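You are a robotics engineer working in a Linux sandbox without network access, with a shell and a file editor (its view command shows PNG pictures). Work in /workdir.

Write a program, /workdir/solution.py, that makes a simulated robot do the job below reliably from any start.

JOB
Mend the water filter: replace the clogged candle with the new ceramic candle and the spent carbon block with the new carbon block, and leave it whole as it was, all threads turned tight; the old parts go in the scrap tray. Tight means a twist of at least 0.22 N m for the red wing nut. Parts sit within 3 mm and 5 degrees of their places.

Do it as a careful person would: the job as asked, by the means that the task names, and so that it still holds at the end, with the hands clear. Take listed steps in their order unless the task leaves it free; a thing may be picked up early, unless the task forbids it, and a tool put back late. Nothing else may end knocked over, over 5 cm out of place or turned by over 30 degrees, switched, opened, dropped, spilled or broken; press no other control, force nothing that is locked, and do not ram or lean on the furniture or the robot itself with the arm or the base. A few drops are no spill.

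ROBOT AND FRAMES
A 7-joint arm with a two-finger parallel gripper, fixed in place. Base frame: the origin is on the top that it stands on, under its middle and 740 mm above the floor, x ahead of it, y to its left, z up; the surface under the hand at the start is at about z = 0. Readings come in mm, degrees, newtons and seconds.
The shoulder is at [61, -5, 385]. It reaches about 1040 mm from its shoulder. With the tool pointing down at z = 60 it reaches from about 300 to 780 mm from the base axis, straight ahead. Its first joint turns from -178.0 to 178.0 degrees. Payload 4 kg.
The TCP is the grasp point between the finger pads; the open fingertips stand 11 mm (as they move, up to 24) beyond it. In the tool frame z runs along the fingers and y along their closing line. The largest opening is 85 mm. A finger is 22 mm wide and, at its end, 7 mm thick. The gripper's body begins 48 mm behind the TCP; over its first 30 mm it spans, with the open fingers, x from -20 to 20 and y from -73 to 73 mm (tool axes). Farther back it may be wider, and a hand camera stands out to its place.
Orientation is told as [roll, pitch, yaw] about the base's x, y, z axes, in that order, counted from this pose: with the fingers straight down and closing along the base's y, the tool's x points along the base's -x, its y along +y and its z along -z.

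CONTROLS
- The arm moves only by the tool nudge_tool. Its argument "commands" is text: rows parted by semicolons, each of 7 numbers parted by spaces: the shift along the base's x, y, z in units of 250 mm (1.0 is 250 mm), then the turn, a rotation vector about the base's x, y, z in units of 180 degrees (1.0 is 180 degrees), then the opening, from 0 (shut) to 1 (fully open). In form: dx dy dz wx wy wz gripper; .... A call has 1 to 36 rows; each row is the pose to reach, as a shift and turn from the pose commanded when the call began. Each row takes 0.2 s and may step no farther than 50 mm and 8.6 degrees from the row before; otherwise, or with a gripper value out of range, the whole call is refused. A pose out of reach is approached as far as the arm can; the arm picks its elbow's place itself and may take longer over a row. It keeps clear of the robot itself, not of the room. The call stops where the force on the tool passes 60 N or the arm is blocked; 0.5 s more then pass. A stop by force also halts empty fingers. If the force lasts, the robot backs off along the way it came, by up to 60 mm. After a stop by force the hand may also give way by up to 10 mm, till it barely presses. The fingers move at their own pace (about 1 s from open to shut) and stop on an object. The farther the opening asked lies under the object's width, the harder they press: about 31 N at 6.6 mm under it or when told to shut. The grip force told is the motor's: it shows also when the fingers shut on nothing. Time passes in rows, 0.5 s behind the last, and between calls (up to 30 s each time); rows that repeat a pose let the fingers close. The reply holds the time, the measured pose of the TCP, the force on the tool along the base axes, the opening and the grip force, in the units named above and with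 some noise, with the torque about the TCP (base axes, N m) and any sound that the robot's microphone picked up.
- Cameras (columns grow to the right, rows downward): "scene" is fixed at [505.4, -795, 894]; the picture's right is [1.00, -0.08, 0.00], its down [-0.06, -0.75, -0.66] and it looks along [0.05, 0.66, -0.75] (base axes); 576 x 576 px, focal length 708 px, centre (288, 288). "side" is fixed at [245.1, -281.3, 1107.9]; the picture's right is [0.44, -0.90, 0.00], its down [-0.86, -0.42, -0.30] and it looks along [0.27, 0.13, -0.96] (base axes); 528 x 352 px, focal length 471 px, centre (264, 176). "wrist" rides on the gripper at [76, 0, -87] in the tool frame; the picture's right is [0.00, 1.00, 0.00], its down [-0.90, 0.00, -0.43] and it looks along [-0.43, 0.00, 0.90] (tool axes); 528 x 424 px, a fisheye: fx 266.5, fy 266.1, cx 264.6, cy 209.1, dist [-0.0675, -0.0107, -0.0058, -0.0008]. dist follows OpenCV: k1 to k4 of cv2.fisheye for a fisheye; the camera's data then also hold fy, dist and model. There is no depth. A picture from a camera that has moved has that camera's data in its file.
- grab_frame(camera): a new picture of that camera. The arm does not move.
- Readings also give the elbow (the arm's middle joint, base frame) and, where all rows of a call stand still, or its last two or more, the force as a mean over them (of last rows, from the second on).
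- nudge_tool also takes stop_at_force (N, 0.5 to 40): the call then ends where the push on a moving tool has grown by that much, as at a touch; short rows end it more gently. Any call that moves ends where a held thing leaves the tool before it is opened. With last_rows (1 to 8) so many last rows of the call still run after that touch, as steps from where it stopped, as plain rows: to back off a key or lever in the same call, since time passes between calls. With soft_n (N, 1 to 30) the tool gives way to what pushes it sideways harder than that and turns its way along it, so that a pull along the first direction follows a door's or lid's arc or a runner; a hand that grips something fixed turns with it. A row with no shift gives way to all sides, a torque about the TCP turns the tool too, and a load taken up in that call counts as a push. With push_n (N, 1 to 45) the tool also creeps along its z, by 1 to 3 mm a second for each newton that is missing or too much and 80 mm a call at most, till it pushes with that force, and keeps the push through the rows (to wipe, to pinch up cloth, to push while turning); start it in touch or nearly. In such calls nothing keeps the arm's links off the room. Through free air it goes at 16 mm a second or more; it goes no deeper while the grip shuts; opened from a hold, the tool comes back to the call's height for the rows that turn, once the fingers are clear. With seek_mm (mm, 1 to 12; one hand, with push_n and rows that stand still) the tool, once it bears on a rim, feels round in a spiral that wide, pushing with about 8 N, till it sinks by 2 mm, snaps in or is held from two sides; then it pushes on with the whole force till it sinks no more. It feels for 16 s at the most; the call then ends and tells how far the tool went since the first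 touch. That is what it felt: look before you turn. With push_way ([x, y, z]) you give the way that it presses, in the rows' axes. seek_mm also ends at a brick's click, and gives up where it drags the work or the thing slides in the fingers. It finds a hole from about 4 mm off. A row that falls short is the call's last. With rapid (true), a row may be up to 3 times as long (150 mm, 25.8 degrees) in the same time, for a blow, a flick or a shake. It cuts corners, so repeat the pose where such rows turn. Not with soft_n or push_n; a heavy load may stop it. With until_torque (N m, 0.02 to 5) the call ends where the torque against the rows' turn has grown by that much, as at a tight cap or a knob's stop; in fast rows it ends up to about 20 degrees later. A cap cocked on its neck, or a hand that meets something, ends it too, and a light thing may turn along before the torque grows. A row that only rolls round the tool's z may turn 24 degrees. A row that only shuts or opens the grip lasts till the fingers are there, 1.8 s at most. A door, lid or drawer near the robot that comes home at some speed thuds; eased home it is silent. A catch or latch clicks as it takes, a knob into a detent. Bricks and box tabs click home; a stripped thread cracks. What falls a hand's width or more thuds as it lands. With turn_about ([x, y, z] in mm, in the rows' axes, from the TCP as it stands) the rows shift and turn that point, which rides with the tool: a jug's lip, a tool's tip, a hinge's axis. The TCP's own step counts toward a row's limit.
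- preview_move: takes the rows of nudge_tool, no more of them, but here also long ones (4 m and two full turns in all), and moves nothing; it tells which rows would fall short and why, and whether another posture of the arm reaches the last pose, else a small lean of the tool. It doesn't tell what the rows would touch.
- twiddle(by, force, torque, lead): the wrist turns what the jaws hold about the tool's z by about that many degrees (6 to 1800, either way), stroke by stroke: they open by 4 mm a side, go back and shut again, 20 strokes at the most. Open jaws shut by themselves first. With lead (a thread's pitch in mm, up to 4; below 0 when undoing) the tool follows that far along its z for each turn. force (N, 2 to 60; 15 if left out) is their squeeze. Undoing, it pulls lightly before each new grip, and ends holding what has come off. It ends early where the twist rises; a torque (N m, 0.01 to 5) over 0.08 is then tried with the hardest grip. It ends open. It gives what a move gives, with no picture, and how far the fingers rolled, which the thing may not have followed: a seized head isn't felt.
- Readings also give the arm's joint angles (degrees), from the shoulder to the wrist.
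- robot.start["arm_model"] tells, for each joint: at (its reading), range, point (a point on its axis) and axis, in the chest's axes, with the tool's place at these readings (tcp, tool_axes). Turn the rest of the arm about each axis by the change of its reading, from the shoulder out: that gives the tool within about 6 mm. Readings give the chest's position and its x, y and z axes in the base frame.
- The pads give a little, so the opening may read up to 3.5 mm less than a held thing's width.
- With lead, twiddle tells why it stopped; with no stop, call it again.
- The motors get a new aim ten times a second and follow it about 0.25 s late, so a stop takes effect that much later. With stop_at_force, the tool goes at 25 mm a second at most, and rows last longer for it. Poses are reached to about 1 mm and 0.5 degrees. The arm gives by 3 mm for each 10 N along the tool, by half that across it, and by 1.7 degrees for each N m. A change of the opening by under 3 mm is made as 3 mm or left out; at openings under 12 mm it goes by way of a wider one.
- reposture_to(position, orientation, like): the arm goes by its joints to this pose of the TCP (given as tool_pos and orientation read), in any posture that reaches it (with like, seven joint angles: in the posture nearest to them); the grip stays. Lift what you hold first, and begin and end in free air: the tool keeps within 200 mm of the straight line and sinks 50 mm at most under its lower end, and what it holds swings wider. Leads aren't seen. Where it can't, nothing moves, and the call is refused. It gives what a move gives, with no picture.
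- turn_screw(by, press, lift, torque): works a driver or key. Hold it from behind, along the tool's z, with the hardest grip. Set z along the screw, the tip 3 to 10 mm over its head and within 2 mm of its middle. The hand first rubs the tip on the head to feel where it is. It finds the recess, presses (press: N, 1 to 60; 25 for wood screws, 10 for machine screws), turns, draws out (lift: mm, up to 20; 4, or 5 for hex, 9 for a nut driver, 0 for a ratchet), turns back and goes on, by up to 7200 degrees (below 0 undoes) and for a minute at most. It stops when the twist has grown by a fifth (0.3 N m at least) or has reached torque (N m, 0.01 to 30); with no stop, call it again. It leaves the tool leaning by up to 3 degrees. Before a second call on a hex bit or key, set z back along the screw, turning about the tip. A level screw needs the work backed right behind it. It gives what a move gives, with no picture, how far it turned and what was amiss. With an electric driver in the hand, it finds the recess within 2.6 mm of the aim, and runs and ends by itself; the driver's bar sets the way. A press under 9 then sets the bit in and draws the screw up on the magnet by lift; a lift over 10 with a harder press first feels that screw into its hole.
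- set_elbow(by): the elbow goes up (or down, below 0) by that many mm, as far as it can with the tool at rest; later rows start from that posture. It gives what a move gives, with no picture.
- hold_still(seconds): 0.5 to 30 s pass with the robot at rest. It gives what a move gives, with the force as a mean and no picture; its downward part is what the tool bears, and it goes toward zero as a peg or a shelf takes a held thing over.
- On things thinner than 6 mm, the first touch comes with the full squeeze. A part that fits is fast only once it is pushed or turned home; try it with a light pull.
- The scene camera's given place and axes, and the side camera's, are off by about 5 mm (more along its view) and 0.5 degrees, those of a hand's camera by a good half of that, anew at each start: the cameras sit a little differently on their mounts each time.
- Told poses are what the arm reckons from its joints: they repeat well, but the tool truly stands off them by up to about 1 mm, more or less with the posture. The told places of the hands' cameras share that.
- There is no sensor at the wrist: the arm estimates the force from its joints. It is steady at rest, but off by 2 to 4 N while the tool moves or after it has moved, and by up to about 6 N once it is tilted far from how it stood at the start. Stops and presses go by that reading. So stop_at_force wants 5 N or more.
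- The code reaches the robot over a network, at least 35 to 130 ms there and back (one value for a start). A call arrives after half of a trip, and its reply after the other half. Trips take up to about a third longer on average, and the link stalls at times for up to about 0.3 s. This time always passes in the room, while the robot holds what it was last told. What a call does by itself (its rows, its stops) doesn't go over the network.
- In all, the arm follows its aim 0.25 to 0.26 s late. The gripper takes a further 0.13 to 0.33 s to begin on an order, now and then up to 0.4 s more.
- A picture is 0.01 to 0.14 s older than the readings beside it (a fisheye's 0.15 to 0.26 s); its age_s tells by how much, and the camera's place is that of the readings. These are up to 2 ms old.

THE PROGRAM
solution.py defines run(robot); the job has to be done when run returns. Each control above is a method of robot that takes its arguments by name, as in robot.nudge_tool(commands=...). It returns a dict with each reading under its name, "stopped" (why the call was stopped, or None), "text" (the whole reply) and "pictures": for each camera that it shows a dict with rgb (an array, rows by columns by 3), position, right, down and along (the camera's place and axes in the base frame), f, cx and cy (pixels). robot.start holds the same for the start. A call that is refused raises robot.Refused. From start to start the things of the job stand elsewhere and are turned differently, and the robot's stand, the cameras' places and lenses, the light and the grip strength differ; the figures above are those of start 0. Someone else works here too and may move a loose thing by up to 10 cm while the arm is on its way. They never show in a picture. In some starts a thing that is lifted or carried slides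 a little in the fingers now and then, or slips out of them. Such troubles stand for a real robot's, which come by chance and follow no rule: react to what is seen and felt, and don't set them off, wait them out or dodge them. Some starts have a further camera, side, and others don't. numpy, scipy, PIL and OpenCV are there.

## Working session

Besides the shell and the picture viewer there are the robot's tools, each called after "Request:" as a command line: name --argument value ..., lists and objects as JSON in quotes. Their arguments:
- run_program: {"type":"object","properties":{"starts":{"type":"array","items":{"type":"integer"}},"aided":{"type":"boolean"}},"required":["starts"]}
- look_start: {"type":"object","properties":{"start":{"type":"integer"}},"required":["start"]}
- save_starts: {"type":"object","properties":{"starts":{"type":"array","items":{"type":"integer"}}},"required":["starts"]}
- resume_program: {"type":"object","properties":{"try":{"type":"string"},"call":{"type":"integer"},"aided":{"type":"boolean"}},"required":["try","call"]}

Start 0 reads:
clock: 0.0
tool_pos: [480.6, 254.2, 341.5]
orientation: [0.0, 0.0, -0.1]
force: [-0.5, -0.3, -0.4]
moment: [0.01, -0.09, 0.0]
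finger_gap: 85.1
gripper_force: 0.1
joint angles: [13.4, 30.8, -28.9, 81.3, 15.1, 71.7, 136.3]
elbow: [268.0, 43.0, 748.0]
chest position: [0.1, -0.1, 384.8]
chest axes: [[1.0, 0.0, 0.0], [0.0, 1.0, 0.0], [0.0, 0.0, 1.0]]
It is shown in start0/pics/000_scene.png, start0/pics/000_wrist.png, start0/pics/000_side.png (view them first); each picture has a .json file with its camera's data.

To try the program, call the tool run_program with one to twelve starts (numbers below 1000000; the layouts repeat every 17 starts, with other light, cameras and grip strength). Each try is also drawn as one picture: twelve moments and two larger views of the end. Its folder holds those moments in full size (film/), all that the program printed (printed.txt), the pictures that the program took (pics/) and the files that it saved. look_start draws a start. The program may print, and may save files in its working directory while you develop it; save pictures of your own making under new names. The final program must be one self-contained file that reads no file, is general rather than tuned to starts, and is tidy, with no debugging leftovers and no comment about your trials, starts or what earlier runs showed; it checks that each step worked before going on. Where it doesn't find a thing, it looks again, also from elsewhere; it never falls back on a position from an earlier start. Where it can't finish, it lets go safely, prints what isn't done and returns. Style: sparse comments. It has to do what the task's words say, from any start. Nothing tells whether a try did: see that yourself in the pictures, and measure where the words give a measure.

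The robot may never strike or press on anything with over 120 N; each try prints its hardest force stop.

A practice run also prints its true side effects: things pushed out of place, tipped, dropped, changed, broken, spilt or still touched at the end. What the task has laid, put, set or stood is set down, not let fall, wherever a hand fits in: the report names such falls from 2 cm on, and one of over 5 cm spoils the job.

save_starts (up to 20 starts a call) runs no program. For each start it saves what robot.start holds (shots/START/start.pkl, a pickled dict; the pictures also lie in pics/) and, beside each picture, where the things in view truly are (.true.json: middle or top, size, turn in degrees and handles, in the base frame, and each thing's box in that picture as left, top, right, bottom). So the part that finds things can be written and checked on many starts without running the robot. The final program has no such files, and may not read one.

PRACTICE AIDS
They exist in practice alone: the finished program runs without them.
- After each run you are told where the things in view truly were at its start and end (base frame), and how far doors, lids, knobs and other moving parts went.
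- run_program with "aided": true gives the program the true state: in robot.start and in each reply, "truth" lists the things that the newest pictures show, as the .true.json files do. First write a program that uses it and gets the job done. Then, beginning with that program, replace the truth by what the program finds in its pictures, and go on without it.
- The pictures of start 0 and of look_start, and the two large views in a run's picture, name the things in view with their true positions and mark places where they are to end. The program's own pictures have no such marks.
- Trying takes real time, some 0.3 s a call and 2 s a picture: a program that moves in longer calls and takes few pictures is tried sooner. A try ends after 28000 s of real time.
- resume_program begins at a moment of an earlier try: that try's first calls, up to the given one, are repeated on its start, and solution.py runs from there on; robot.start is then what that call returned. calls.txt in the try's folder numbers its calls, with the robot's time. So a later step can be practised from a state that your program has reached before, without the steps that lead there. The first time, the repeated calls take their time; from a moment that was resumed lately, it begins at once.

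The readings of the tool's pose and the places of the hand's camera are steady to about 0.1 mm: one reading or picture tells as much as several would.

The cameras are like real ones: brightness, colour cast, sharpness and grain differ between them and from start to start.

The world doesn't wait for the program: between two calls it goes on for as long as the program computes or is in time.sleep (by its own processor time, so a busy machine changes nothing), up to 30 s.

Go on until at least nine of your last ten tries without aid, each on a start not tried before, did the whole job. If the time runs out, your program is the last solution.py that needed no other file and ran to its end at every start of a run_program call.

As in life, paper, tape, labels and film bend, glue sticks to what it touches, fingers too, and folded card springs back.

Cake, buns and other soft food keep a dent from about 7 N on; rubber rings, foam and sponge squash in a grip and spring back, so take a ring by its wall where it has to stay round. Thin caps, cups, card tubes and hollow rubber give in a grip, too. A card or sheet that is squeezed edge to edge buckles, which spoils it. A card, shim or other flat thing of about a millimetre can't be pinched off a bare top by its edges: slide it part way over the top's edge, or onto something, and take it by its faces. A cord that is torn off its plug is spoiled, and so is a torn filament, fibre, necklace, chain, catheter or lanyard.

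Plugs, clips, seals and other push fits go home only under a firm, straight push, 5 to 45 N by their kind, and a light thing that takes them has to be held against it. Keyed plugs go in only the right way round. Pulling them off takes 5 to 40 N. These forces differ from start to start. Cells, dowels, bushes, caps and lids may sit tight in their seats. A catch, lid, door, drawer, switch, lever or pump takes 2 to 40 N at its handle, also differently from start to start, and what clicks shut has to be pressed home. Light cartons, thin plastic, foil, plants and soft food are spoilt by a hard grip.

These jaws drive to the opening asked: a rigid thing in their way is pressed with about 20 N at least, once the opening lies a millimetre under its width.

```bash
cd /workdir && ls -laR . | head -50 && for f in start0/pics/*.json; do echo $f; cat $f; echo; done; nproc; free -g; python3 -c "import cv2, scipy, numpy, sys; print(cv2.__version__, scipy.__version__, numpy.__version__, sys.version)"
```

```text
.:
total 16
drwxr-xr-x  4 agent agent 4096 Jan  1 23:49 .
drwxr-xr-x 22 root  root  4096 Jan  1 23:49 ..
drwxr-xr-x  2 agent agent 4096 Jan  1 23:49 pics
drwxr-xr-x  3 agent agent 4096 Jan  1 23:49 start0

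./pics:
total 8
drwxr-xr-x 2 agent agent 4096 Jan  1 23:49 .
drwxr-xr-x 4 agent agent 4096 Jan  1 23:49 ..

./start0:
total 12
drwxr-xr-x 3 agent agent 4096 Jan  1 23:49 .
drwxr-xr-x 4 agent agent 4096 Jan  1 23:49 ..
drwxr-xr-x 2 agent agent 4096 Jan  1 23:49 pics

./start0/pics:
total 1112
drwxr-xr-x 2 agent agent   4096 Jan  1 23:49 .
drwxr-xr-x 3 agent agent   4096 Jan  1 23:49 ..
-rw-r--r-- 1 agent agent    194 Jan  1  1970 000_scene.json
-rw-r--r-- 1 agent agent 522621 Jan  1  1970 000_scene.png
-rw-r--r-- 1 agent agent    197 Jan  1  1970 000_side.json
-rw-r--r-- 1 agent agent 265091 Jan  1  1970 000_side.png
-rw-r--r-- 1 agent agent    272 Jan  1  1970 000_wrist.json
-rw-r--r-- 1 agent agent 323669 Jan  1  1970 000_wrist.png
start0/pics/000_scene.json
{"position": [505.4, -795.0, 894.0], "right": [0.997, -0.0768, 0.0], "down": [-0.0579, -0.751, -0.6578], "along": [0.0505, 0.6558, -0.7532], "f": 707.6, "cx": 288.0, "cy": 288.0, "age_s": 0.033}
start0/pics/000_side.json
{"position": [245.1, -281.3, 1107.9], "right": [0.4373, -0.8993, 0.0], "down": [-0.8589, -0.4176, -0.2964], "along": [0.2665, 0.1296, -0.9551], "f": 471.4, "cx": 264.0, "cy": 176.0, "age_s": 0.043}
start0/pics/000_wrist.json
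{"position": [403.4, 255.0, 428.1], "right": [-0.0011, 1.0, -0.0003], "down": [0.9026, 0.0012, 0.4304], "along": [0.4304, 0.0002, -0.9026], "f": 266.5, "cx": 264.6, "cy": 209.1, "fy": 266.1, "dist": [-0.0675, -0.0107, -0.0058, -0.0008], "model": "fisheye", "age_s": 0.179}
2
               total        used        free      shared  buff/cache   available
Mem:               3           0           3           0           0           3
Swap:              0           0           0
4.12.0 1.16.1 2.3.5 3.13.15 (main, Aug  5 2026, 12:25:43) [GCC 15.3.0]
```

View /workdir/start0/pics/000_scene.png

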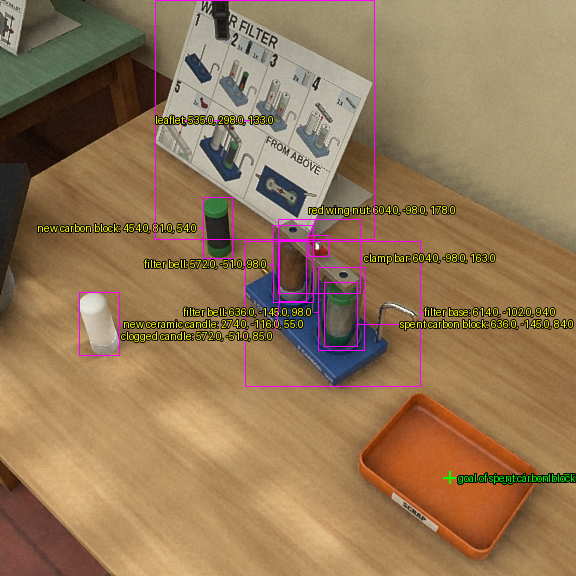

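View /workdir/start0/pics/000_wrist.png

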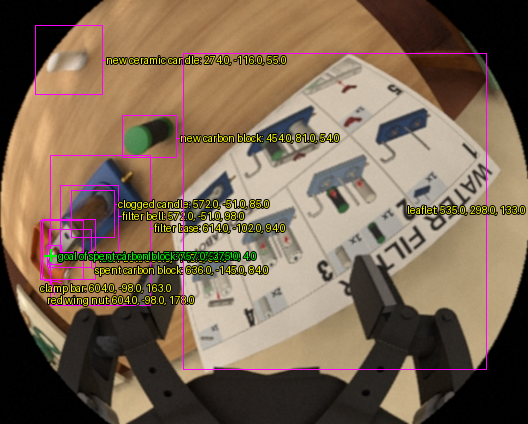

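View /workdir/start0/pics/000_side.png

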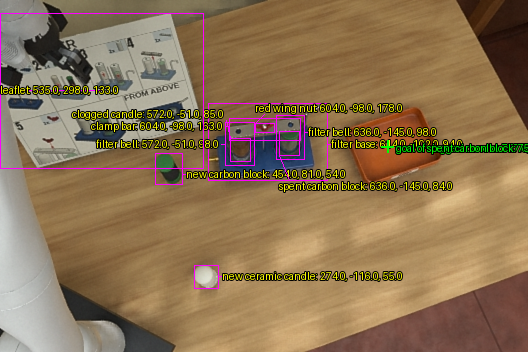

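Request:
save_starts --starts '[0,1,2,3,4,5,6,7,8,9,10,11,12,13,14,15,16]'

```text
shots/0: start.pkl, pics/000_scene.true.json, pics/000_wrist.true.json, pics/000_side.true.json
shots/1: start.pkl, pics/000_scene.true.json, pics/000_wrist.true.json, pics/000_side.true.json
shots/2: start.pkl, pics/000_scene.true.json, pics/000_wrist.true.json, pics/000_side.true.json
shots/3: start.pkl, pics/000_scene.true.json, pics/000_wrist.true.json, pics/000_side.true.json
shots/4: start.pkl, pics/000_scene.true.json, pics/000_wrist.true.json, pics/000_side.true.json
shots/5: start.pkl, pics/000_scene.true.json, pics/000_wrist.true.json, pics/000_side.true.json
shots/6: start.pkl, pics/000_scene.true.json, pics/000_wrist.true.json, pics/000_side.true.json
shots/7: start.pkl, pics/000_scene.true.json, pics/000_wrist.true.json, pics/000_side.true.json
shots/8: start.pkl, pics/000_scene.true.json, pics/000_wrist.true.json, pics/000_side.true.json
shots/9: start.pkl, pics/000_scene.true.json, pics/000_wrist.true.json, pics/000_side.true.json
shots/10: start.pkl, pics/000_scene.true.json, pics/000_wrist.true.json, pics/000_side.true.json
shots/11: start.pkl, pics/000_scene.true.json, pics/000_wrist.true.json, pics/000_side.true.json
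shots/12: start.pkl, pics/000_scene.true.json, pics/000_wrist.true.json, pics/000_side.true.json
shots/13: start.pkl, pics/000_scene.true.json, pics/000_wrist.true.json, pics/000_side.true.json
shots/14: start.pkl, pics/000_scene.true.json, pics/000_wrist.true.json, pics/000_side.true.json
shots/15: start.pkl, pics/000_scene.true.json, pics/000_wrist.true.json, pics/000_side.true.json
shots/16: start.pkl, pics/000_scene.true.json, pics/000_wrist.true.json, pics/000_side.true.json
```

```bash
cd /workdir && ls shots/0 shots/0/pics; cat shots/0/pics/000_scene.true.json; echo; python3 -c "
import pickle
s=pickle.load(open('shots/0/start.pkl','rb'))
for k,v in s.items():
    if k=='pictures':
        for c,p in v.items(): print(c,{a:(b if a!='rgb' else b.shape) for a,b in p.items()})
    else: print(k,v)
"
```

```text
shots/0:
pics
start.pkl

shots/0/pics:
000_scene.json
000_scene.png
000_scene.true.json
000_side.json
000_side.png
000_side.true.json
000_wrist.json
000_wrist.png
000_wrist.true.json
{"time_s": 0.0, "things": [{"name": "filter base", "centre": [614.0, -102.0, 94.0], "size": [299.0, 123.0, 187.0], "yaw": -56.0, "tilt": 0, "foot_top_z": [0.0, 187.0], "box": [245, 241, 420, 386]}, {"name": "new ceramic candle", "centre": [274.0, -116.0, 55.0], "size": [42.0, 40.0, 110.0], "yaw": 129.0, "tilt": 0, "foot_top_z": [0.0, 110.0], "box": [79, 292, 119, 355]}, {"name": "filter bell", "centre": [572.0, -51.0, 98.0], "size": [60.0, 58.0, 135.0], "yaw": -56.0, "tilt": 0, "foot_top_z": [30.0, 165.0], "box": [273, 225, 313, 302]}, {"name": "new carbon block", "centre": [454.0, 81.0, 54.0], "size": [42.0, 40.0, 107.0], "yaw": 12.0, "tilt": 0, "foot_top_z": [0.0, 107.0], "box": [203, 197, 232, 258]}, {"name": "filter bell", "centre": [636.0, -145.0, 98.0], "size": [60.0, 58.0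, 135.0], "yaw": -56.0, "tilt": 0, "foot_top_z": [30.0, 165.0], "box": [318, 267, 364, 350]}, {"name": "clamp bar", "centre": [604.0, -98.0, 163.0], "size": [152.0, 26.0, 12.0], "yaw": -56.0, "tilt": 0, "foot_top_z": [157.0, 169.0], "box": [278, 219, 360, 293]}, {"name": "red wing nut", "centre": [604.0, -98.0, 178.0], "size": [41.0, 17.0, 18.0], "yaw": -56.0, "tilt": 0, "foot_top_z": [169.0, 187.0], "box": [308, 235, 328, 256]}, {"name": "clogged candle", "centre": [572.0, -51.0, 85.0], "size": [42.0, 40.0, 110.0], "yaw": -56.0, "tilt": 0, "foot_top_z": [30.0, 140.0], "box": [279, 240, 306, 301]}, {"name": "spent carbon block", "centre": [636.0, -145.0, 84.0], "size": [42.0, 40.0, 107.0], "yaw": -56.0, "tilt": 0, "foot_top_z": [30.0, 137.0], "box": [324, 282, 357, 346]}, {"name": "twin scrap", "top": [757.0, -375.0, 4.0], "size": [194.0, 144.0], "yaw": -45.0}, {"name": "leaflet", "centre": [535.0, 298.0, 133.0], "size": [420.0, 193.0, 265.0], "yaw": -48.0, "tilt": 0, "foot_top_z": [0.0, 265.0], "box": [155, 0, 374, 239]}]}
stopped None
text clock: 0.0
tool_pos: [480.6, 254.2, 341.5]
orientation: [0.0, 0.0, -0.1]
force: [-0.5, -0.3, -0.4]
moment: [0.01, -0.09, 0.0]
finger_gap: 85.1
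gripper_force: 0.1
joint angles: [13.4, 30.8, -28.9, 81.3, 15.1, 71.7, 136.3]
elbow: [268.0, 43.0, 748.0]
chest position: [0.1, -0.1, 384.8]
chest axes: [[1.0, 0.0, 0.0], [0.0, 1.0, 0.0], [0.0, 0.0, 1.0]]
clock 0.0
tool_pos [480.6, 254.2, 341.5]
orientation [0.0, 0.0, -0.1]
force [-0.5, -0.3, -0.4]
moment [0.01, -0.09, 0.0]
finger_gap 85.1
gripper_force 0.1
joint angles [13.4, 30.8, -28.9, 81.3, 15.1, 71.7, 136.3]
elbow [268.0, 43.0, 748.0]
chest position [0.1, -0.1, 384.8]
chest axes [[1.0, 0.0, 0.0], [0.0, 1.0, 0.0], [0.0, 0.0, 1.0]]
scene {'position': array([ 505.4, -795. ,  894. ]), 'right': array([ 0.997 , -0.0768,  0.    ]), 'down': array([-0.0579, -0.751 , -0.6578]), 'along': array([ 0.0505,  0.6558, -0.7532]), 'f': 707.6, 'cx': 288.0, 'cy': 288.0, 'age_s': 0.033, 'rgb': (576, 576, 3)}
wrist {'position': array([403.4, 255. , 428.1]), 'right': array([-1.1e-03,  1.0e+00, -3.0e-04]), 'down': array([0.9026, 0.0012, 0.4304]), 'along': array([ 4.304e-01,  2.000e-04, -9.026e-01]), 'f': 266.5, 'cx': 264.6, 'cy': 209.1, 'fy': 266.1, 'dist': array([-0.0675, -0.0107, -0.0058, -0.0008]), 'model': 'fisheye', 'age_s': 0.179, 'rgb': (424, 528, 3)}
side {'position': array([ 245.1, -281.3, 1107.9]), 'right': array([ 0.4373, -0.8993,  0.    ]), 'down': array([-0.8589, -0.4176, -0.2964]), 'along': array([ 0.2665,  0.1296, -0.9551]), 'f': 471.4, 'cx': 264.0, 'cy': 176.0, 'age_s': 0.043, 'rgb': (352, 528, 3)}
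arm_model {'at': [13.37, 30.77, -28.92, 81.34, 15.12, 71.69, 136.35], 'range': [[-175.0, 175.0], [-126.0, 126.0], [-175.0, 175.0], [2.0, 145.0], [-175.0, 175.0], [-117.0, 117.0], [-175.0, 175.0]], 'point': [[60.0, 0.0, -128.3], [61.2, -5.2, 0.0], [167.4, 13.5, 180.8], [268.3, 43.2, 363.1], [407.8, 184.4, 299.4], [480.5, 253.9, 266.2], [480.6, 254.1, 98.7]], 'axis': [[0.0, 0.0, 1.0], [-0.2312, 0.9729, 0.0], [-0.4978, -0.1183, -0.8592], [-0.6066, 0.7556, 0.2474], [-0.6878, -0.6548, 0.3133], [-0.6896, 0.7242, -0.0003], [-0.0008, -0.0004, 1.0]], 'slides': [False, False, False, False, False, False, False], 'tcp': [480.7, 254.2, -43.3], 'tool_axes': [[-1.0, 0.001, -0.0008], [0.001, 1.0, 0.0004], [0.0008, 0.0004, -1.0]]}
```

```bash
cd /workdir && python3 -c "
import json,glob
for i in range(17):
    d={}
    for c in ['scene','wrist','side']:
        try: t=json.load(open(f'shots/{i}/pics/000_{c}.true.json'))
        except Exception as e: print('no',c); continue
        for th in t['things']:
            d[(th['name'],tuple(th.get('centre',th.get('top'))))]=th
    print('==',i)
    for k,th in d.items(): print('  ',th['name'],th.get('centre',th.get('top')),th['size'],th['yaw'])
"
python3 - <<'E'
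from PIL import Image
ims=[Image.open(f'/workdir/shots/{i}/pics/000_scene.png') for i in range(17)]
print([i.size for i in ims])
for k in range(0,17,6):
    W=Image.new('RGB',(576*3,576*2))
    for j,im in enumerate(ims[k:k+6]): W.paste(im,((j%3)*576,(j//3)*576))
    W.save(f'/tmp/m{k}.png')
E
```

```text
== 0
   filter base [614.0, -102.0, 94.0] [299.0, 123.0, 187.0] -56.0
   new ceramic candle [274.0, -116.0, 55.0] [42.0, 40.0, 110.0] 129.0
   filter bell [572.0, -51.0, 98.0] [60.0, 58.0, 135.0] -56.0
   new carbon block [454.0, 81.0, 54.0] [42.0, 40.0, 107.0] 12.0
   filter bell [636.0, -145.0, 98.0] [60.0, 58.0, 135.0] -56.0
   clamp bar [604.0, -98.0, 163.0] [152.0, 26.0, 12.0] -56.0
   red wing nut [604.0, -98.0, 178.0] [41.0, 17.0, 18.0] -56.0
   clogged candle [572.0, -51.0, 85.0] [42.0, 40.0, 110.0] -56.0
   spent carbon block [636.0, -145.0, 84.0] [42.0, 40.0, 107.0] -56.0
   twin scrap [757.0, -375.0, 4.0] [194.0, 144.0] -45.0
   leaflet [535.0, 298.0, 133.0] [420.0, 193.0, 265.0] -48.0
== 1
   filter base [347.0, -154.0, 94.0] [299.0, 123.0, 187.0] -35.0
   new ceramic candle [224.0, 13.0, 55.0] [42.0, 40.0, 110.0] 37.0
   filter bell [290.0, -121.0, 98.0] [60.0, 58.0, 135.0] -35.0
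   new carbon block [238.0, 229.0, 54.0] [42.0, 40.0, 107.0] 27.0
   filter bell [383.0, -187.0, 98.0] [60.0, 58.0, 135.0] -35.0
   clamp bar [337.0, -154.0, 163.0] [152.0, 26.0, 12.0] -35.0
   red wing nut [337.0, -154.0, 178.0] [41.0, 17.0, 18.0] -35.0
   clogged candle [290.0, -121.0, 85.0] [42.0, 40.0, 110.0] -35.0
   spent carbon block [383.0, -187.0, 84.0] [42.0, 40.0, 107.0] -35.0
   twin scrap [615.0, -304.0, 4.0] [194.0, 144.0] -45.0
== 2
   filter base [452.0, -273.0, 94.0] [299.0, 123.0, 187.0] -27.0
   new ceramic candle [294.0, -97.0, 55.0] [42.0, 40.0, 110.0] 134.0
   filter bell [391.0, -248.0, 98.0] [60.0, 58.0, 135.0] -27.0
   new carbon block [630.0, -166.0, 54.0] [42.0, 40.0, 107.0] 167.0
   filter bell [493.0, -301.0, 98.0] [60.0, 58.0, 135.0] -27.0
   clamp bar [442.0, -274.0, 163.0] [152.0, 26.0, 12.0] -27.0
   red wing nut [442.0, -274.0, 178.0] [41.0, 17.0, 18.0] -27.0
   clogged candle [391.0, -248.0, 85.0] [42.0, 40.0, 110.0] -27.0
   spent carbon block [493.0, -301.0, 84.0] [42.0, 40.0, 107.0] -27.0
   twin scrap [721.0, -410.0, 4.0] [194.0, 144.0] -45.0
== 3
   filter base [621.0, -186.0, 94.0] [299.0, 123.0, 187.0] -36.0
   new ceramic candle [442.0, -192.0, 55.0] [42.0, 40.0, 110.0] 84.0
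   filter bell [564.0, -153.0, 98.0] [60.0, 58.0, 135.0] -36.0
   new carbon block [432.0, 121.0, 54.0] [42.0, 40.0, 107.0] -74.0
   filter bell [657.0, -220.0, 98.0] [60.0, 58.0, 135.0] -36.0
   clamp bar [610.0, -187.0, 163.0] [152.0, 26.0, 12.0] -36.0
   red wing nut [610.0, -187.0, 178.0] [41.0, 17.0, 18.0] -36.0
   clogged candle [564.0, -153.0, 85.0] [42.0, 40.0, 110.0] -36.0
   spent carbon block [657.0, -220.0, 84.0] [42.0, 40.0, 107.0] -36.0
   twin scrap [792.0, -410.0, 4.0] [194.0, 144.0] -45.0
== 4
   filter base [494.0, -206.0, 94.0] [299.0, 123.0, 187.0] -67.0
   new ceramic candle [596.0, 40.0, 55.0] [42.0, 40.0, 110.0] 23.0
   filter bell [463.0, -148.0, 98.0] [60.0, 58.0, 135.0] -67.0
   new carbon block [379.0, -27.0, 54.0] [42.0, 40.0, 107.0] 76.0
   filter bell [508.0, -253.0, 98.0] [60.0, 58.0, 135.0] -67.0
   clamp bar [485.0, -200.0, 163.0] [152.0, 26.0, 12.0] -67.0
   red wing nut [485.0, -200.0, 178.0] [41.0, 17.0, 18.0] -67.0
   clogged candle [463.0, -148.0, 85.0] [42.0, 40.0, 110.0] -67.0
   spent carbon block [508.0, -253.0, 84.0] [42.0, 40.0, 107.0] -67.0
   twin scrap [757.0, -375.0, 4.0] [194.0, 144.0] -45.0
== 5
   filter base [608.0, -118.0, 94.0] [299.0, 123.0, 187.0] -21.0
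   new ceramic candle [534.0, 108.0, 55.0] [42.0, 40.0, 110.0] 123.0
   filter bell [544.0, -100.0, 98.0] [60.0, 58.0, 135.0] -21.0
   new carbon block [382.0, -127.0, 54.0] [42.0, 40.0, 107.0] 156.0
   filter bell [650.0, -142.0, 98.0] [60.0, 58.0, 135.0] -21.0
   clamp bar [597.0, -121.0, 163.0] [152.0, 26.0, 12.0] -21.0
   red wing nut [597.0, -121.0, 178.0] [41.0, 17.0, 18.0] -21.0
   clogged candle [544.0, -100.0, 85.0] [42.0, 40.0, 110.0] -21.0
   spent carbon block [650.0, -142.0, 84.0] [42.0, 40.0, 107.0] -21.0
   twin scrap [757.0, -375.0, 4.0] [194.0, 144.0] -45.0
== 6
   filter base [408.0, -102.0, 94.0] [299.0, 123.0, 187.0] -48.0
   new ceramic candle [296.0, 157.0, 55.0] [42.0, 40.0, 110.0] 168.0
   filter bell [359.0, -58.0, 98.0] [60.0, 58.0, 135.0] -48.0
   new carbon block [244.0, 44.0, 54.0] [42.0, 40.0, 107.0] -165.0
   filter bell [435.0, -143.0, 98.0] [60.0, 58.0, 135.0] -48.0
   clamp bar [397.0, -100.0, 163.0] [152.0, 26.0, 12.0] -48.0
   red wing nut [397.0, -100.0, 178.0] [41.0, 17.0, 18.0] -48.0
   clogged candle [359.0, -58.0, 85.0] [42.0, 40.0, 110.0] -48.0
   spent carbon block [435.0, -143.0, 84.0] [42.0, 40.0, 107.0] -48.0
   twin scrap [651.0, -269.0, 4.0] [194.0, 144.0] -45.0
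== 7
   filter base [289.0, -276.0, 94.0] [299.0, 123.0, 187.0] -16.0
   new ceramic candle [190.0, -108.0, 20.0] [42.0, 40.0, 110.0] -91.0
   filter bell [224.0, -264.0, 98.0] [60.0, 58.0, 135.0] -16.0
   new carbon block [454.0, -105.0, 54.0] [42.0, 40.0, 107.0] 19.0
   filter bell [333.0, -296.0, 98.0] [60.0, 58.0, 135.0] -16.0
   clamp bar [279.0, -280.0, 163.0] [152.0, 26.0, 12.0] -16.0
   red wing nut [279.0, -280.0, 178.0] [41.0, 17.0, 18.0] -16.0
   clogged candle [224.0, -264.0, 85.0] [42.0, 40.0, 110.0] -16.0
   spent carbon block [333.0, -296.0, 84.0] [42.0, 40.0, 107.0] -16.0
   twin scrap [615.0, -375.0, 4.0] [194.0, 144.0] -45.0
== 8
   filter base [430.0, -263.0, 94.0] [299.0, 123.0, 187.0] -59.0
   new ceramic candle [349.0, -36.0, 55.0] [42.0, 40.0, 110.0] 96.0
   filter bell [390.0, -210.0, 98.0] [60.0, 58.0, 135.0] -59.0
   new carbon block [284.0, 46.0, 54.0] [42.0, 40.0, 107.0] -4.0
   filter bell [449.0, -307.0, 98.0] [60.0, 58.0, 135.0] -59.0
   clamp bar [420.0, -259.0, 163.0] [152.0, 26.0, 12.0] -59.0
   red wing nut [420.0, -259.0, 178.0] [41.0, 17.0, 18.0] -59.0
   clogged candle [390.0, -210.0, 85.0] [42.0, 40.0, 110.0] -59.0
   spent carbon block [449.0, -307.0, 84.0] [42.0, 40.0, 107.0] -59.0
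   twin scrap [686.0, -445.0, 4.0] [194.0, 144.0] -45.0
== 9
   filter base [602.0, -131.0, 94.0] [299.0, 123.0, 187.0] -42.0
   new ceramic candle [464.0, 34.0, 55.0] [42.0, 40.0, 110.0] -78.0
   filter bell [550.0, -91.0, 98.0] [60.0, 58.0, 135.0] -42.0
   new carbon block [269.0, 73.0, 54.0] [42.0, 40.0, 107.0] -68.0
   filter bell [634.0, -168.0, 98.0] [60.0, 58.0, 135.0] -42.0
   clamp bar [592.0, -130.0, 163.0] [152.0, 26.0, 12.0] -42.0
   red wing nut [592.0, -130.0, 178.0] [41.0, 17.0, 18.0] -42.0
   clogged candle [550.0, -91.0, 85.0] [42.0, 40.0, 110.0] -42.0
   spent carbon block [634.0, -168.0, 84.0] [42.0, 40.0, 107.0] -42.0
   twin scrap [757.0, -375.0, 4.0] [194.0, 144.0] -45.0
   leaflet [559.0, 317.0, 133.0] [420.0, 193.0, 265.0] -41.0
== 10
   filter base [684.0, -229.0, 94.0] [299.0, 123.0, 187.0] 101.0
   new ceramic candle [782.0, -567.0, 55.0] [42.0, 40.0, 110.0] -72.0
   filter bell [703.0, -292.0, 98.0] [60.0, 58.0, 135.0] 101.0
   new carbon block [893.0, -419.0, 54.0] [42.0, 40.0, 107.0] -97.0
   filter bell [681.0, -180.0, 98.0] [60.0, 58.0, 135.0] 101.0
   clamp bar [692.0, -236.0, 163.0] [152.0, 26.0, 12.0] 101.0
   red wing nut [692.0, -236.0, 178.0] [41.0, 17.0, 18.0] 101.0
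   clogged candle [703.0, -292.0, 85.0] [42.0, 40.0, 110.0] 101.0
   spent carbon block [681.0, -180.0, 84.0] [42.0, 40.0, 107.0] 101.0
   twin scrap [375.0, 21.0, 4.0] [194.0, 144.0] 135.0
== 11
   filter base [495.0, -221.0, 94.0] [299.0, 123.0, 187.0] -59.0
   new ceramic candle [413.0, 46.0, 55.0] [42.0, 40.0, 110.0] 103.0
   filter bell [456.0, -167.0, 98.0] [60.0, 58.0, 135.0] -59.0
   new carbon block [509.0, 41.0, 54.0] [42.0, 40.0, 107.0] 30.0
   filter bell [514.0, -265.0, 98.0] [60.0, 58.0, 135.0] -59.0
   clamp bar [485.0, -216.0, 163.0] [152.0, 26.0, 12.0] -59.0
   red wing nut [485.0, -216.0, 178.0] [41.0, 17.0, 18.0] -59.0
   clogged candle [456.0, -167.0, 85.0] [42.0, 40.0, 110.0] -59.0
   spent carbon block [514.0, -265.0, 84.0] [42.0, 40.0, 107.0] -59.0
   twin scrap [721.0, -410.0, 4.0] [194.0, 144.0] -45.0
== 12
   filter base [447.0, -164.0, 94.0] [299.0, 123.0, 187.0] -41.0
   new ceramic candle [248.0, 8.0, 55.0] [42.0, 40.0, 110.0] 77.0
   filter bell [393.0, -126.0, 98.0] [60.0, 58.0, 135.0] -41.0
   new carbon block [210.0, 106.0, 54.0] [42.0, 40.0, 107.0] -139.0
   filter bell [480.0, -201.0, 98.0] [60.0, 58.0, 135.0] -41.0
   clamp bar [436.0, -163.0, 163.0] [152.0, 26.0, 12.0] -41.0
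   red wing nut [436.0, -163.0, 178.0] [41.0, 17.0, 18.0] -41.0
   clogged candle [393.0, -126.0, 85.0] [42.0, 40.0, 110.0] -41.0
   spent carbon block [480.0, -201.0, 84.0] [42.0, 40.0, 107.0] -41.0
   twin scrap [651.0, -410.0, 4.0] [194.0, 144.0] -45.0
== 13
   filter base [432.0, -96.0, 94.0] [299.0, 123.0, 187.0] -22.0
   new ceramic candle [154.0, 56.0, 55.0] [42.0, 40.0, 110.0] 129.0
   filter bell [369.0, -77.0, 98.0] [60.0, 58.0, 135.0] -22.0
   new carbon block [306.0, 103.0, 54.0] [42.0, 40.0, 107.0] -123.0
   filter bell [475.0, -120.0, 98.0] [60.0, 58.0, 135.0] -22.0
   clamp bar [422.0, -98.0, 163.0] [152.0, 26.0, 12.0] -22.0
   red wing nut [422.0, -98.0, 178.0] [41.0, 17.0, 18.0] -22.0
   clogged candle [369.0, -77.0, 85.0] [42.0, 40.0, 110.0] -22.0
   spent carbon block [475.0, -120.0, 84.0] [42.0, 40.0, 107.0] -22.0
   twin scrap [615.0, -375.0, 4.0] [194.0, 144.0] -45.0
== 14
   filter base [434.0, -183.0, 94.0] [299.0, 123.0, 187.0] -50.0
   new ceramic candle [446.0, 30.0, 55.0] [42.0, 40.0, 110.0] -74.0
   filter bell [387.0, -137.0, 98.0] [60.0, 58.0, 135.0] -50.0
   new carbon block [258.0, -66.0, 54.0] [42.0, 40.0, 107.0] 41.0
   filter bell [460.0, -224.0, 98.0] [60.0, 58.0, 135.0] -50.0
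   clamp bar [424.0, -181.0, 163.0] [152.0, 26.0, 12.0] -50.0
   red wing nut [424.0, -181.0, 178.0] [41.0, 17.0, 18.0] -50.0
   clogged candle [387.0, -137.0, 85.0] [42.0, 40.0, 110.0] -50.0
   spent carbon block [460.0, -224.0, 84.0] [42.0, 40.0, 107.0] -50.0
   twin scrap [686.0, -375.0, 4.0] [194.0, 144.0] -45.0
== 15
   filter base [136.0, -313.0, 94.0] [299.0, 123.0, 187.0] -91.0
   new ceramic candle [252.0, -144.0, 55.0] [42.0, 40.0, 110.0] -149.0
   filter bell [131.0, -247.0, 98.0] [60.0, 58.0, 135.0] -91.0
   new carbon block [319.0, -490.0, 54.0] [42.0, 40.0, 107.0] 159.0
   filter bell [129.0, -361.0, 98.0] [60.0, 58.0, 135.0] -91.0
   clamp bar [130.0, -304.0, 163.0] [152.0, 26.0, 12.0] -91.0
   red wing nut [130.0, -304.0, 178.0] [41.0, 17.0, 18.0] -91.0
   clogged candle [131.0, -247.0, 85.0] [42.0, 40.0, 110.0] -91.0
   spent carbon block [129.0, -361.0, 84.0] [42.0, 40.0, 107.0] -91.0
   twin scrap [220.0, -650.0, 4.0] [194.0, 144.0] -90.0
== 16
   filter base [359.0, 366.0, 94.0] [299.0, 123.0, 187.0] 105.0
   new ceramic candle [135.0, 294.0, 55.0] [42.0, 40.0, 110.0] 173.0
   filter bell [382.0, 304.0, 98.0] [60.0, 58.0, 135.0] 105.0
   new carbon block [249.0, 132.0, 54.0] [42.0, 40.0, 107.0] -55.0
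   filter bell [352.0, 414.0, 98.0] [60.0, 58.0, 135.0] 105.0
   clamp bar [367.0, 359.0, 163.0] [152.0, 26.0, 12.0] 105.0
   red wing nut [367.0, 359.0, 178.0] [41.0, 17.0, 18.0] 105.0
   clogged candle [382.0, 304.0, 85.0] [42.0, 40.0, 110.0] 105.0
   spent carbon block [352.0, 414.0, 84.0] [42.0, 40.0, 107.0] 105.0
   twin scrap [516.0, 615.0, 4.0] [194.0, 144.0] 45.0
   leaflet [-87.0, 417.0, 133.0] [420.0, 193.0, 265.0] 49.0
[(576, 576), (576, 576), (576, 576), (576, 576), (576, 576), (576, 576), (576, 576), (576, 576), (576, 576), (576, 576), (576, 576), (576, 576), (576, 576), (576, 576), (576, 576), (576, 576), (576, 576)]
```

View /tmp/m0.png

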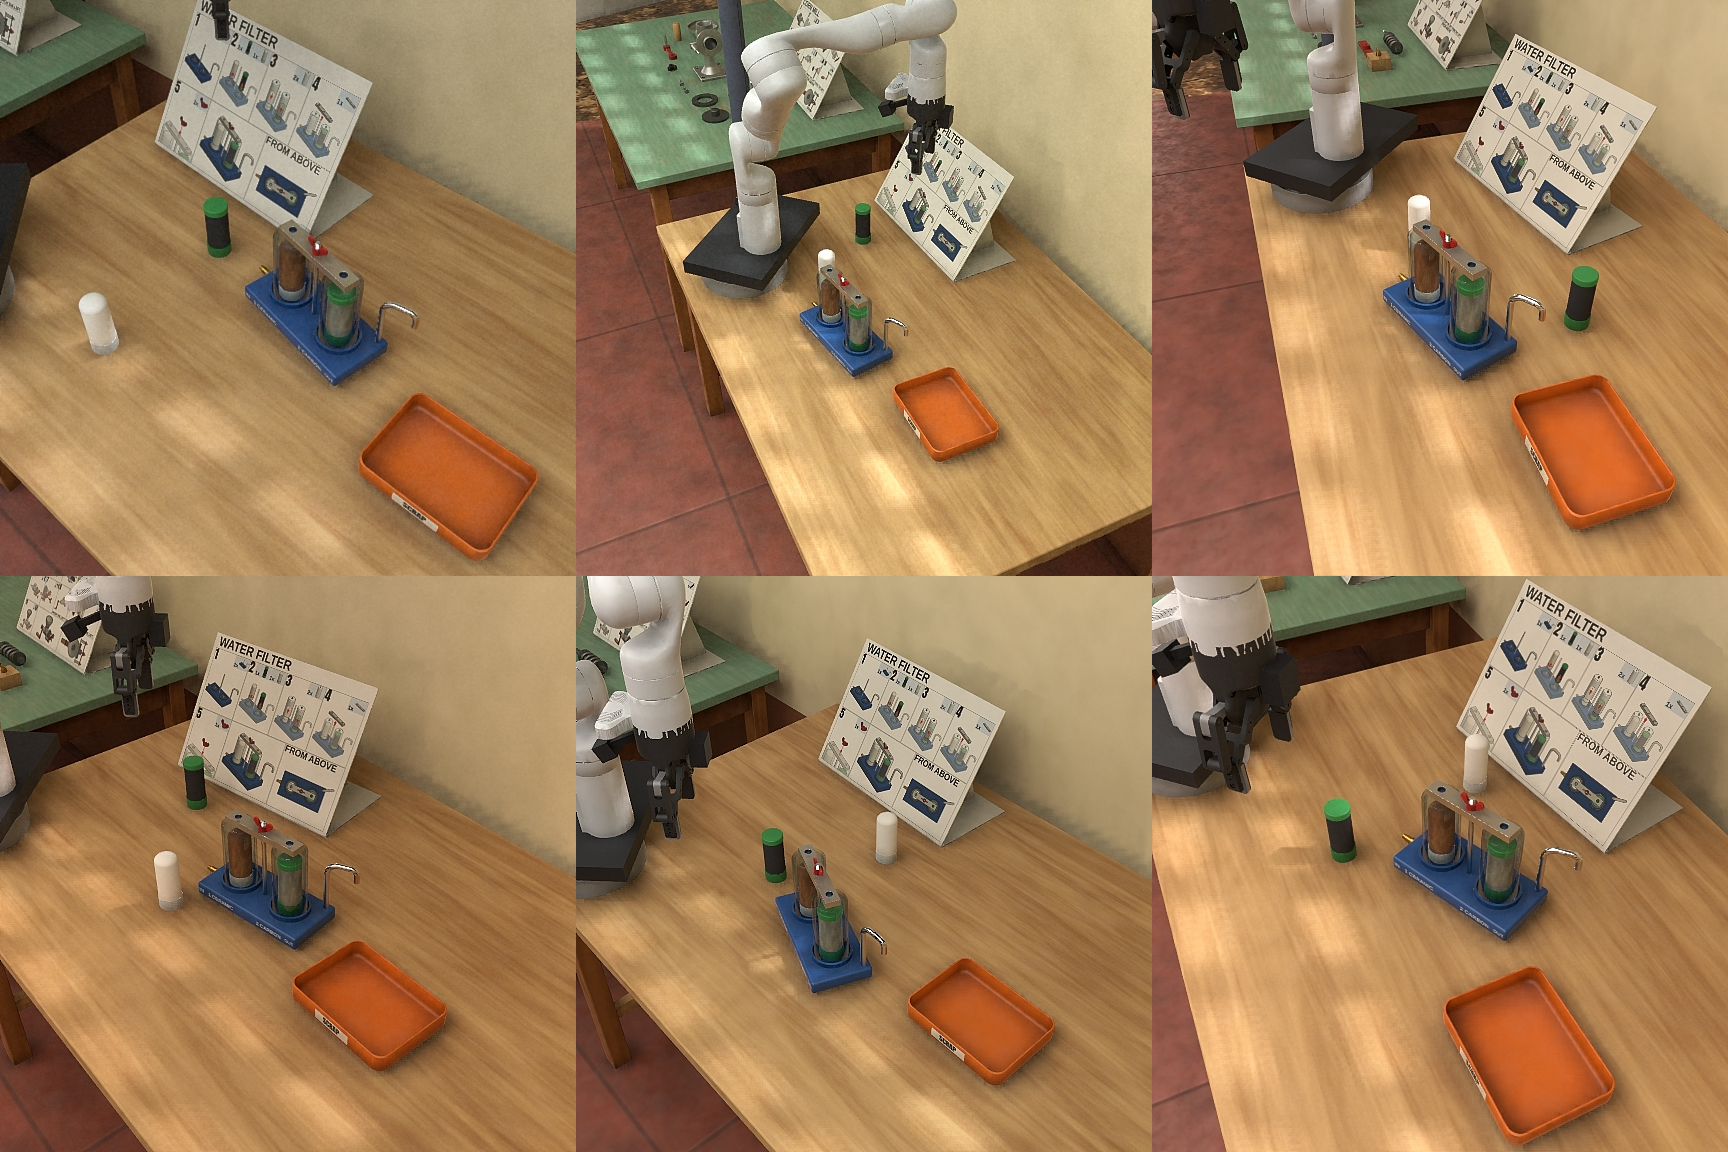

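View /tmp/m6.png

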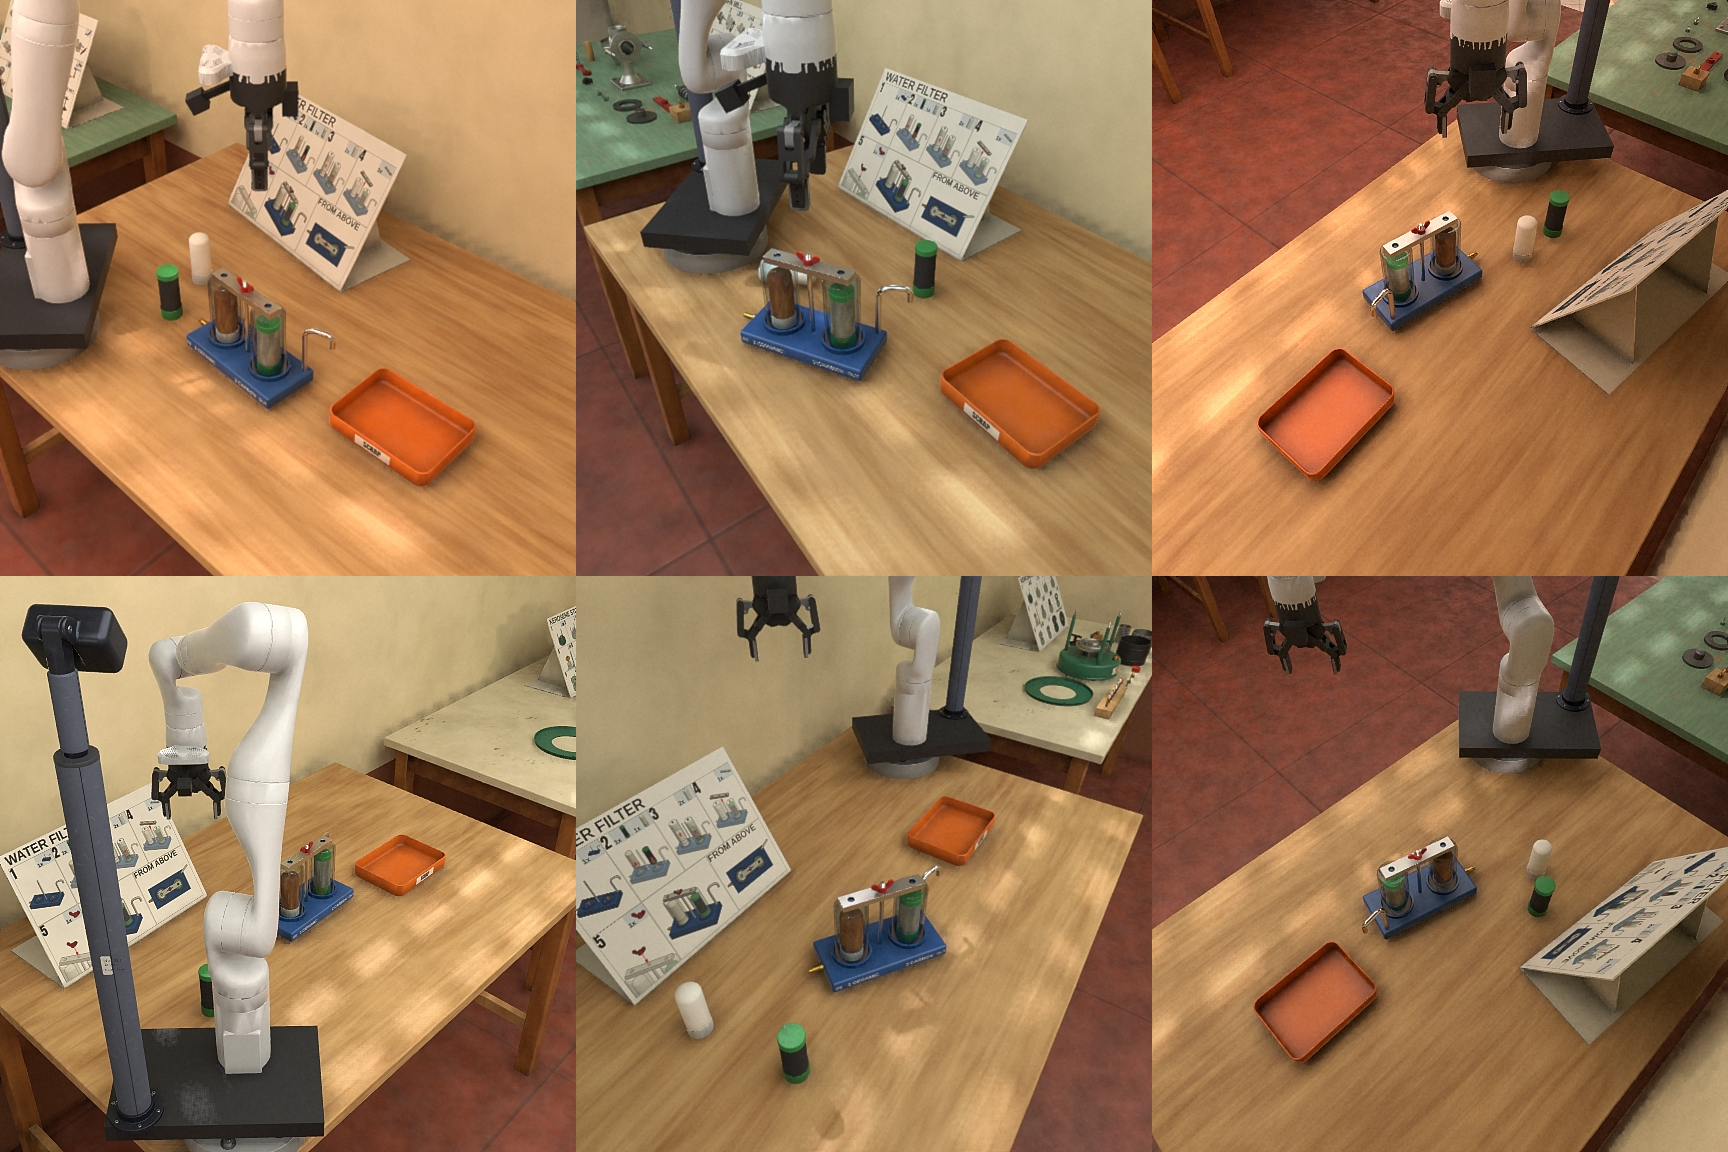

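View /tmp/m12.png

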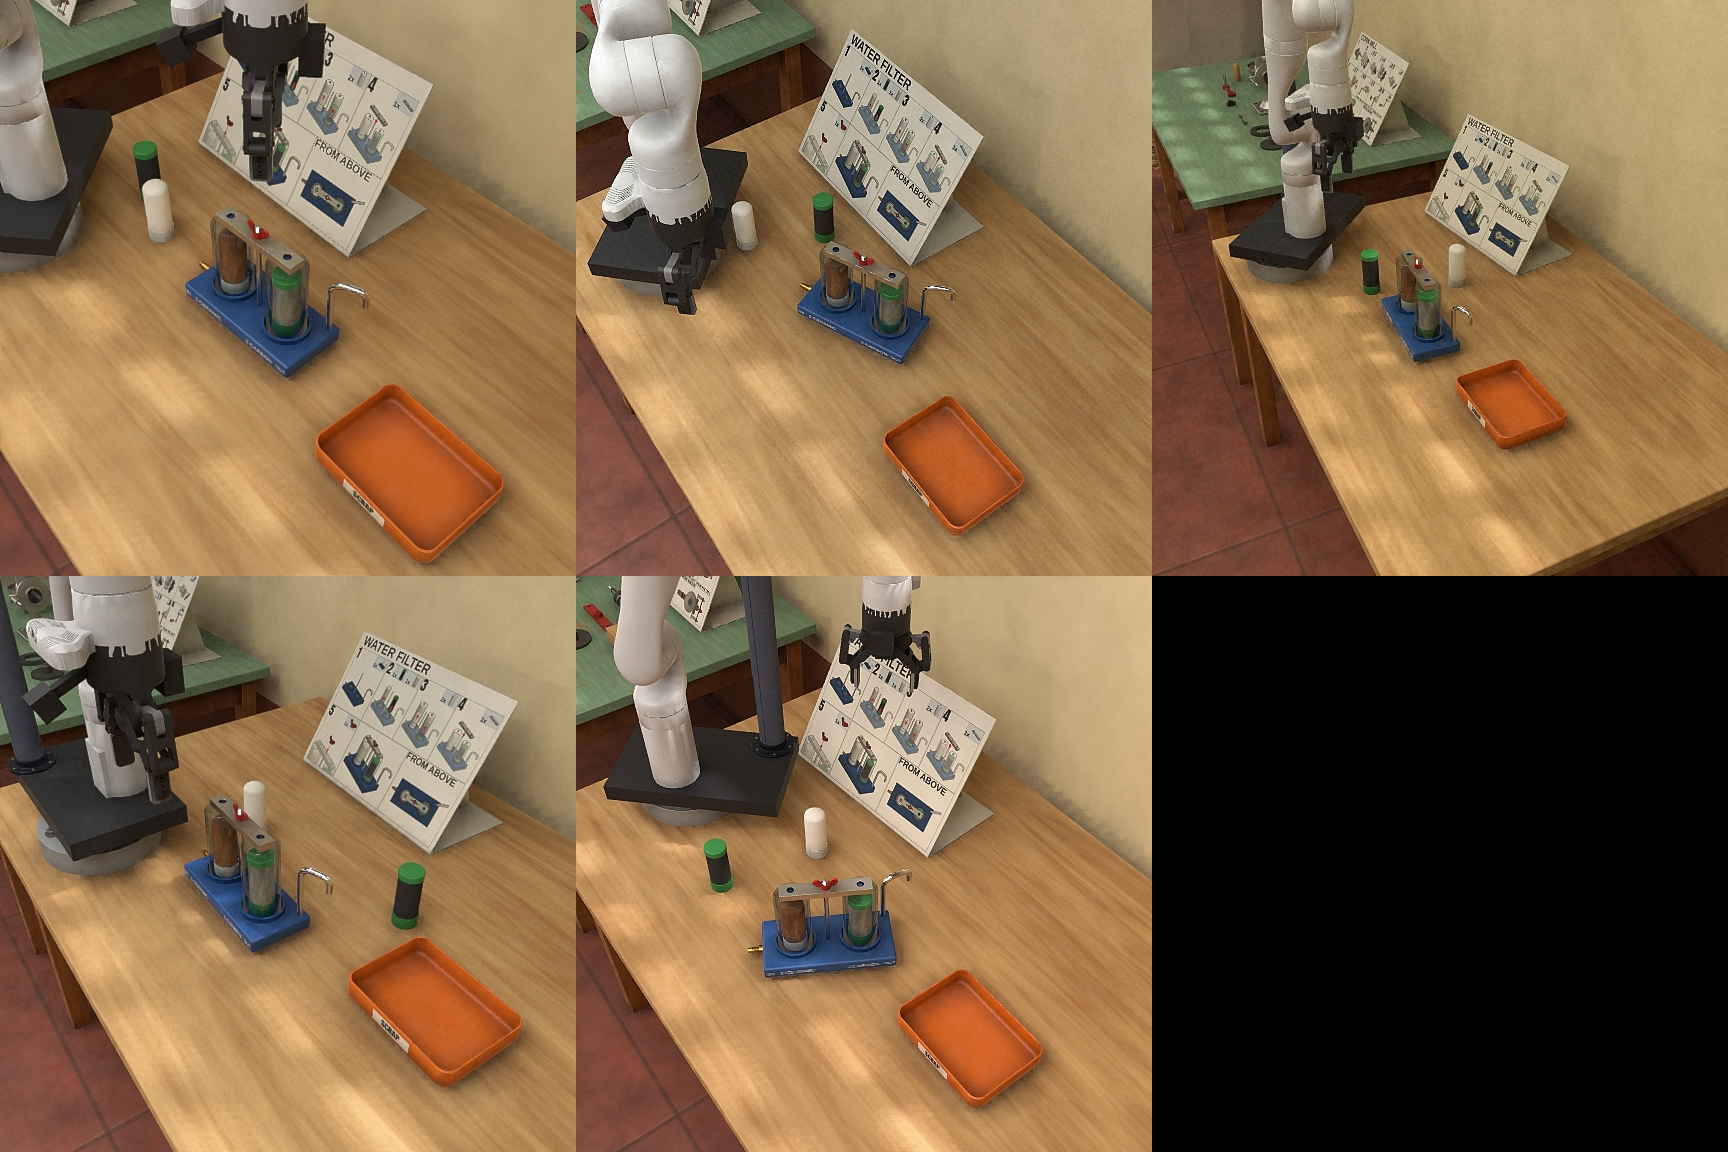

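```bash
mkdir -p /workdir/dev && cd /workdir && cat > dev/lib0.py <<'E'
import numpy as np, cv2, os, time
from scipy.spatial.transform import Rotation as Rot
R0 = np.diag([-1., 1., -1.])
def rot(axis, deg):
    a = np.asarray(axis, float); return Rot.from_rotvec(a/np.linalg.norm(a)*np.radians(deg)).as_matrix()
def toolR(yaw, tilt=0.):
    return rot([0,0,1], yaw) @ rot([0,1,0], -tilt) @ R0
class Arm:
    def __init__(s, robot):
        s.r = robot; s.take(robot.start); s.g = min(1, s.last['finger_gap']/85.)
    def take(s, o):
        s.last = o; s.p = np.array(o['tool_pos'], float)
        s.R = Rot.from_euler('xyz', o['orientation'], degrees=True).as_matrix() @ R0
        return o
    def show(s, tag):
        o = s.last
        print(tag, '|', o['text'].replace('\n', '; '), '| stopped', o['stopped'])
    def move(s, p=None, R=None, g=None, step=40, astep=8, hold=0, **kw):
        p = s.p if p is None else np.array(p, float); R = s.R if R is None else R
        if g is not None: s.g = g
        while True:
            d = p - s.p; w = Rot.from_matrix(R @ s.R.T).as_rotvec(degrees=True)
            n = max(1, int(np.ceil(max(np.linalg.norm(d)/step, np.linalg.norm(w)/astep))))
            m = min(n, 36 - hold)
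            rows = [np.r_[d*k/n/250, w*k/n/180, s.g] for k in list(range(1, m+1)) + [m]*hold]
            o = s.take(s.r.nudge_tool(commands='; '.join(' '.join('%.5f' % v for v in r) for r in rows), **kw))
            if m == n or o['stopped']: return o
    def grip(s, g, n=1):
        s.g = g
        return s.take(s.r.nudge_tool(commands='; '.join(['0 0 0 0 0 0 %.4f' % g]*n)))
    def snap(s, name, cam='wrist'):
        o = s.r.grab_frame(camera=cam)
        return o
def truth(o, name):
    return [t for t in o['truth'] if t['name'] == name]
E
cat > dev/e1.py <<'E'
def run(robot):
    print(os.getcwd(), os.listdir('.'), os.path.exists('/workdir/dev/lib0.py'))
    a = Arm(robot)
    print(robot.start['truth'])
    t0=time.time()
    o = a.move([400, 100, 341]); print(o.keys(), o['pictures'].keys(), time.time()-t0); a.show('m')
    # leaflet
    n = np.array([np.cos(np.radians(42)), np.sin(np.radians(42)), 0])
    c = np.array([535., 298, 133])
    for off in (-100, 0, 100):
        side = np.array([n[1], -n[0], 0])*off
        a.move(c - n*150 + side + [0,0,110], toolR(42, 35)); a.show('leaf')
        o = a.snap('x'); print(o.keys(), o['text'], time.time()-t0)
    a.move([450, 50, 330], toolR(0))
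    c = np.array([604., -98, 0])
    for yaw, tilt, back, z in ((34,0,0,230), (34,0,-40,215), (34,45,70,190), (34,60,70,120)):
        d = np.array([np.cos(np.radians(yaw)), np.sin(np.radians(yaw)), 0])
        a.move(c - d*back + [0,0,z], toolR(yaw, tilt)); a.show('filter')
        a.snap('x')
    a.move([480, -150, 300], toolR(0))
E
cat dev/lib0.py dev/e1.py > solution.py
```

```text
(no output)
```

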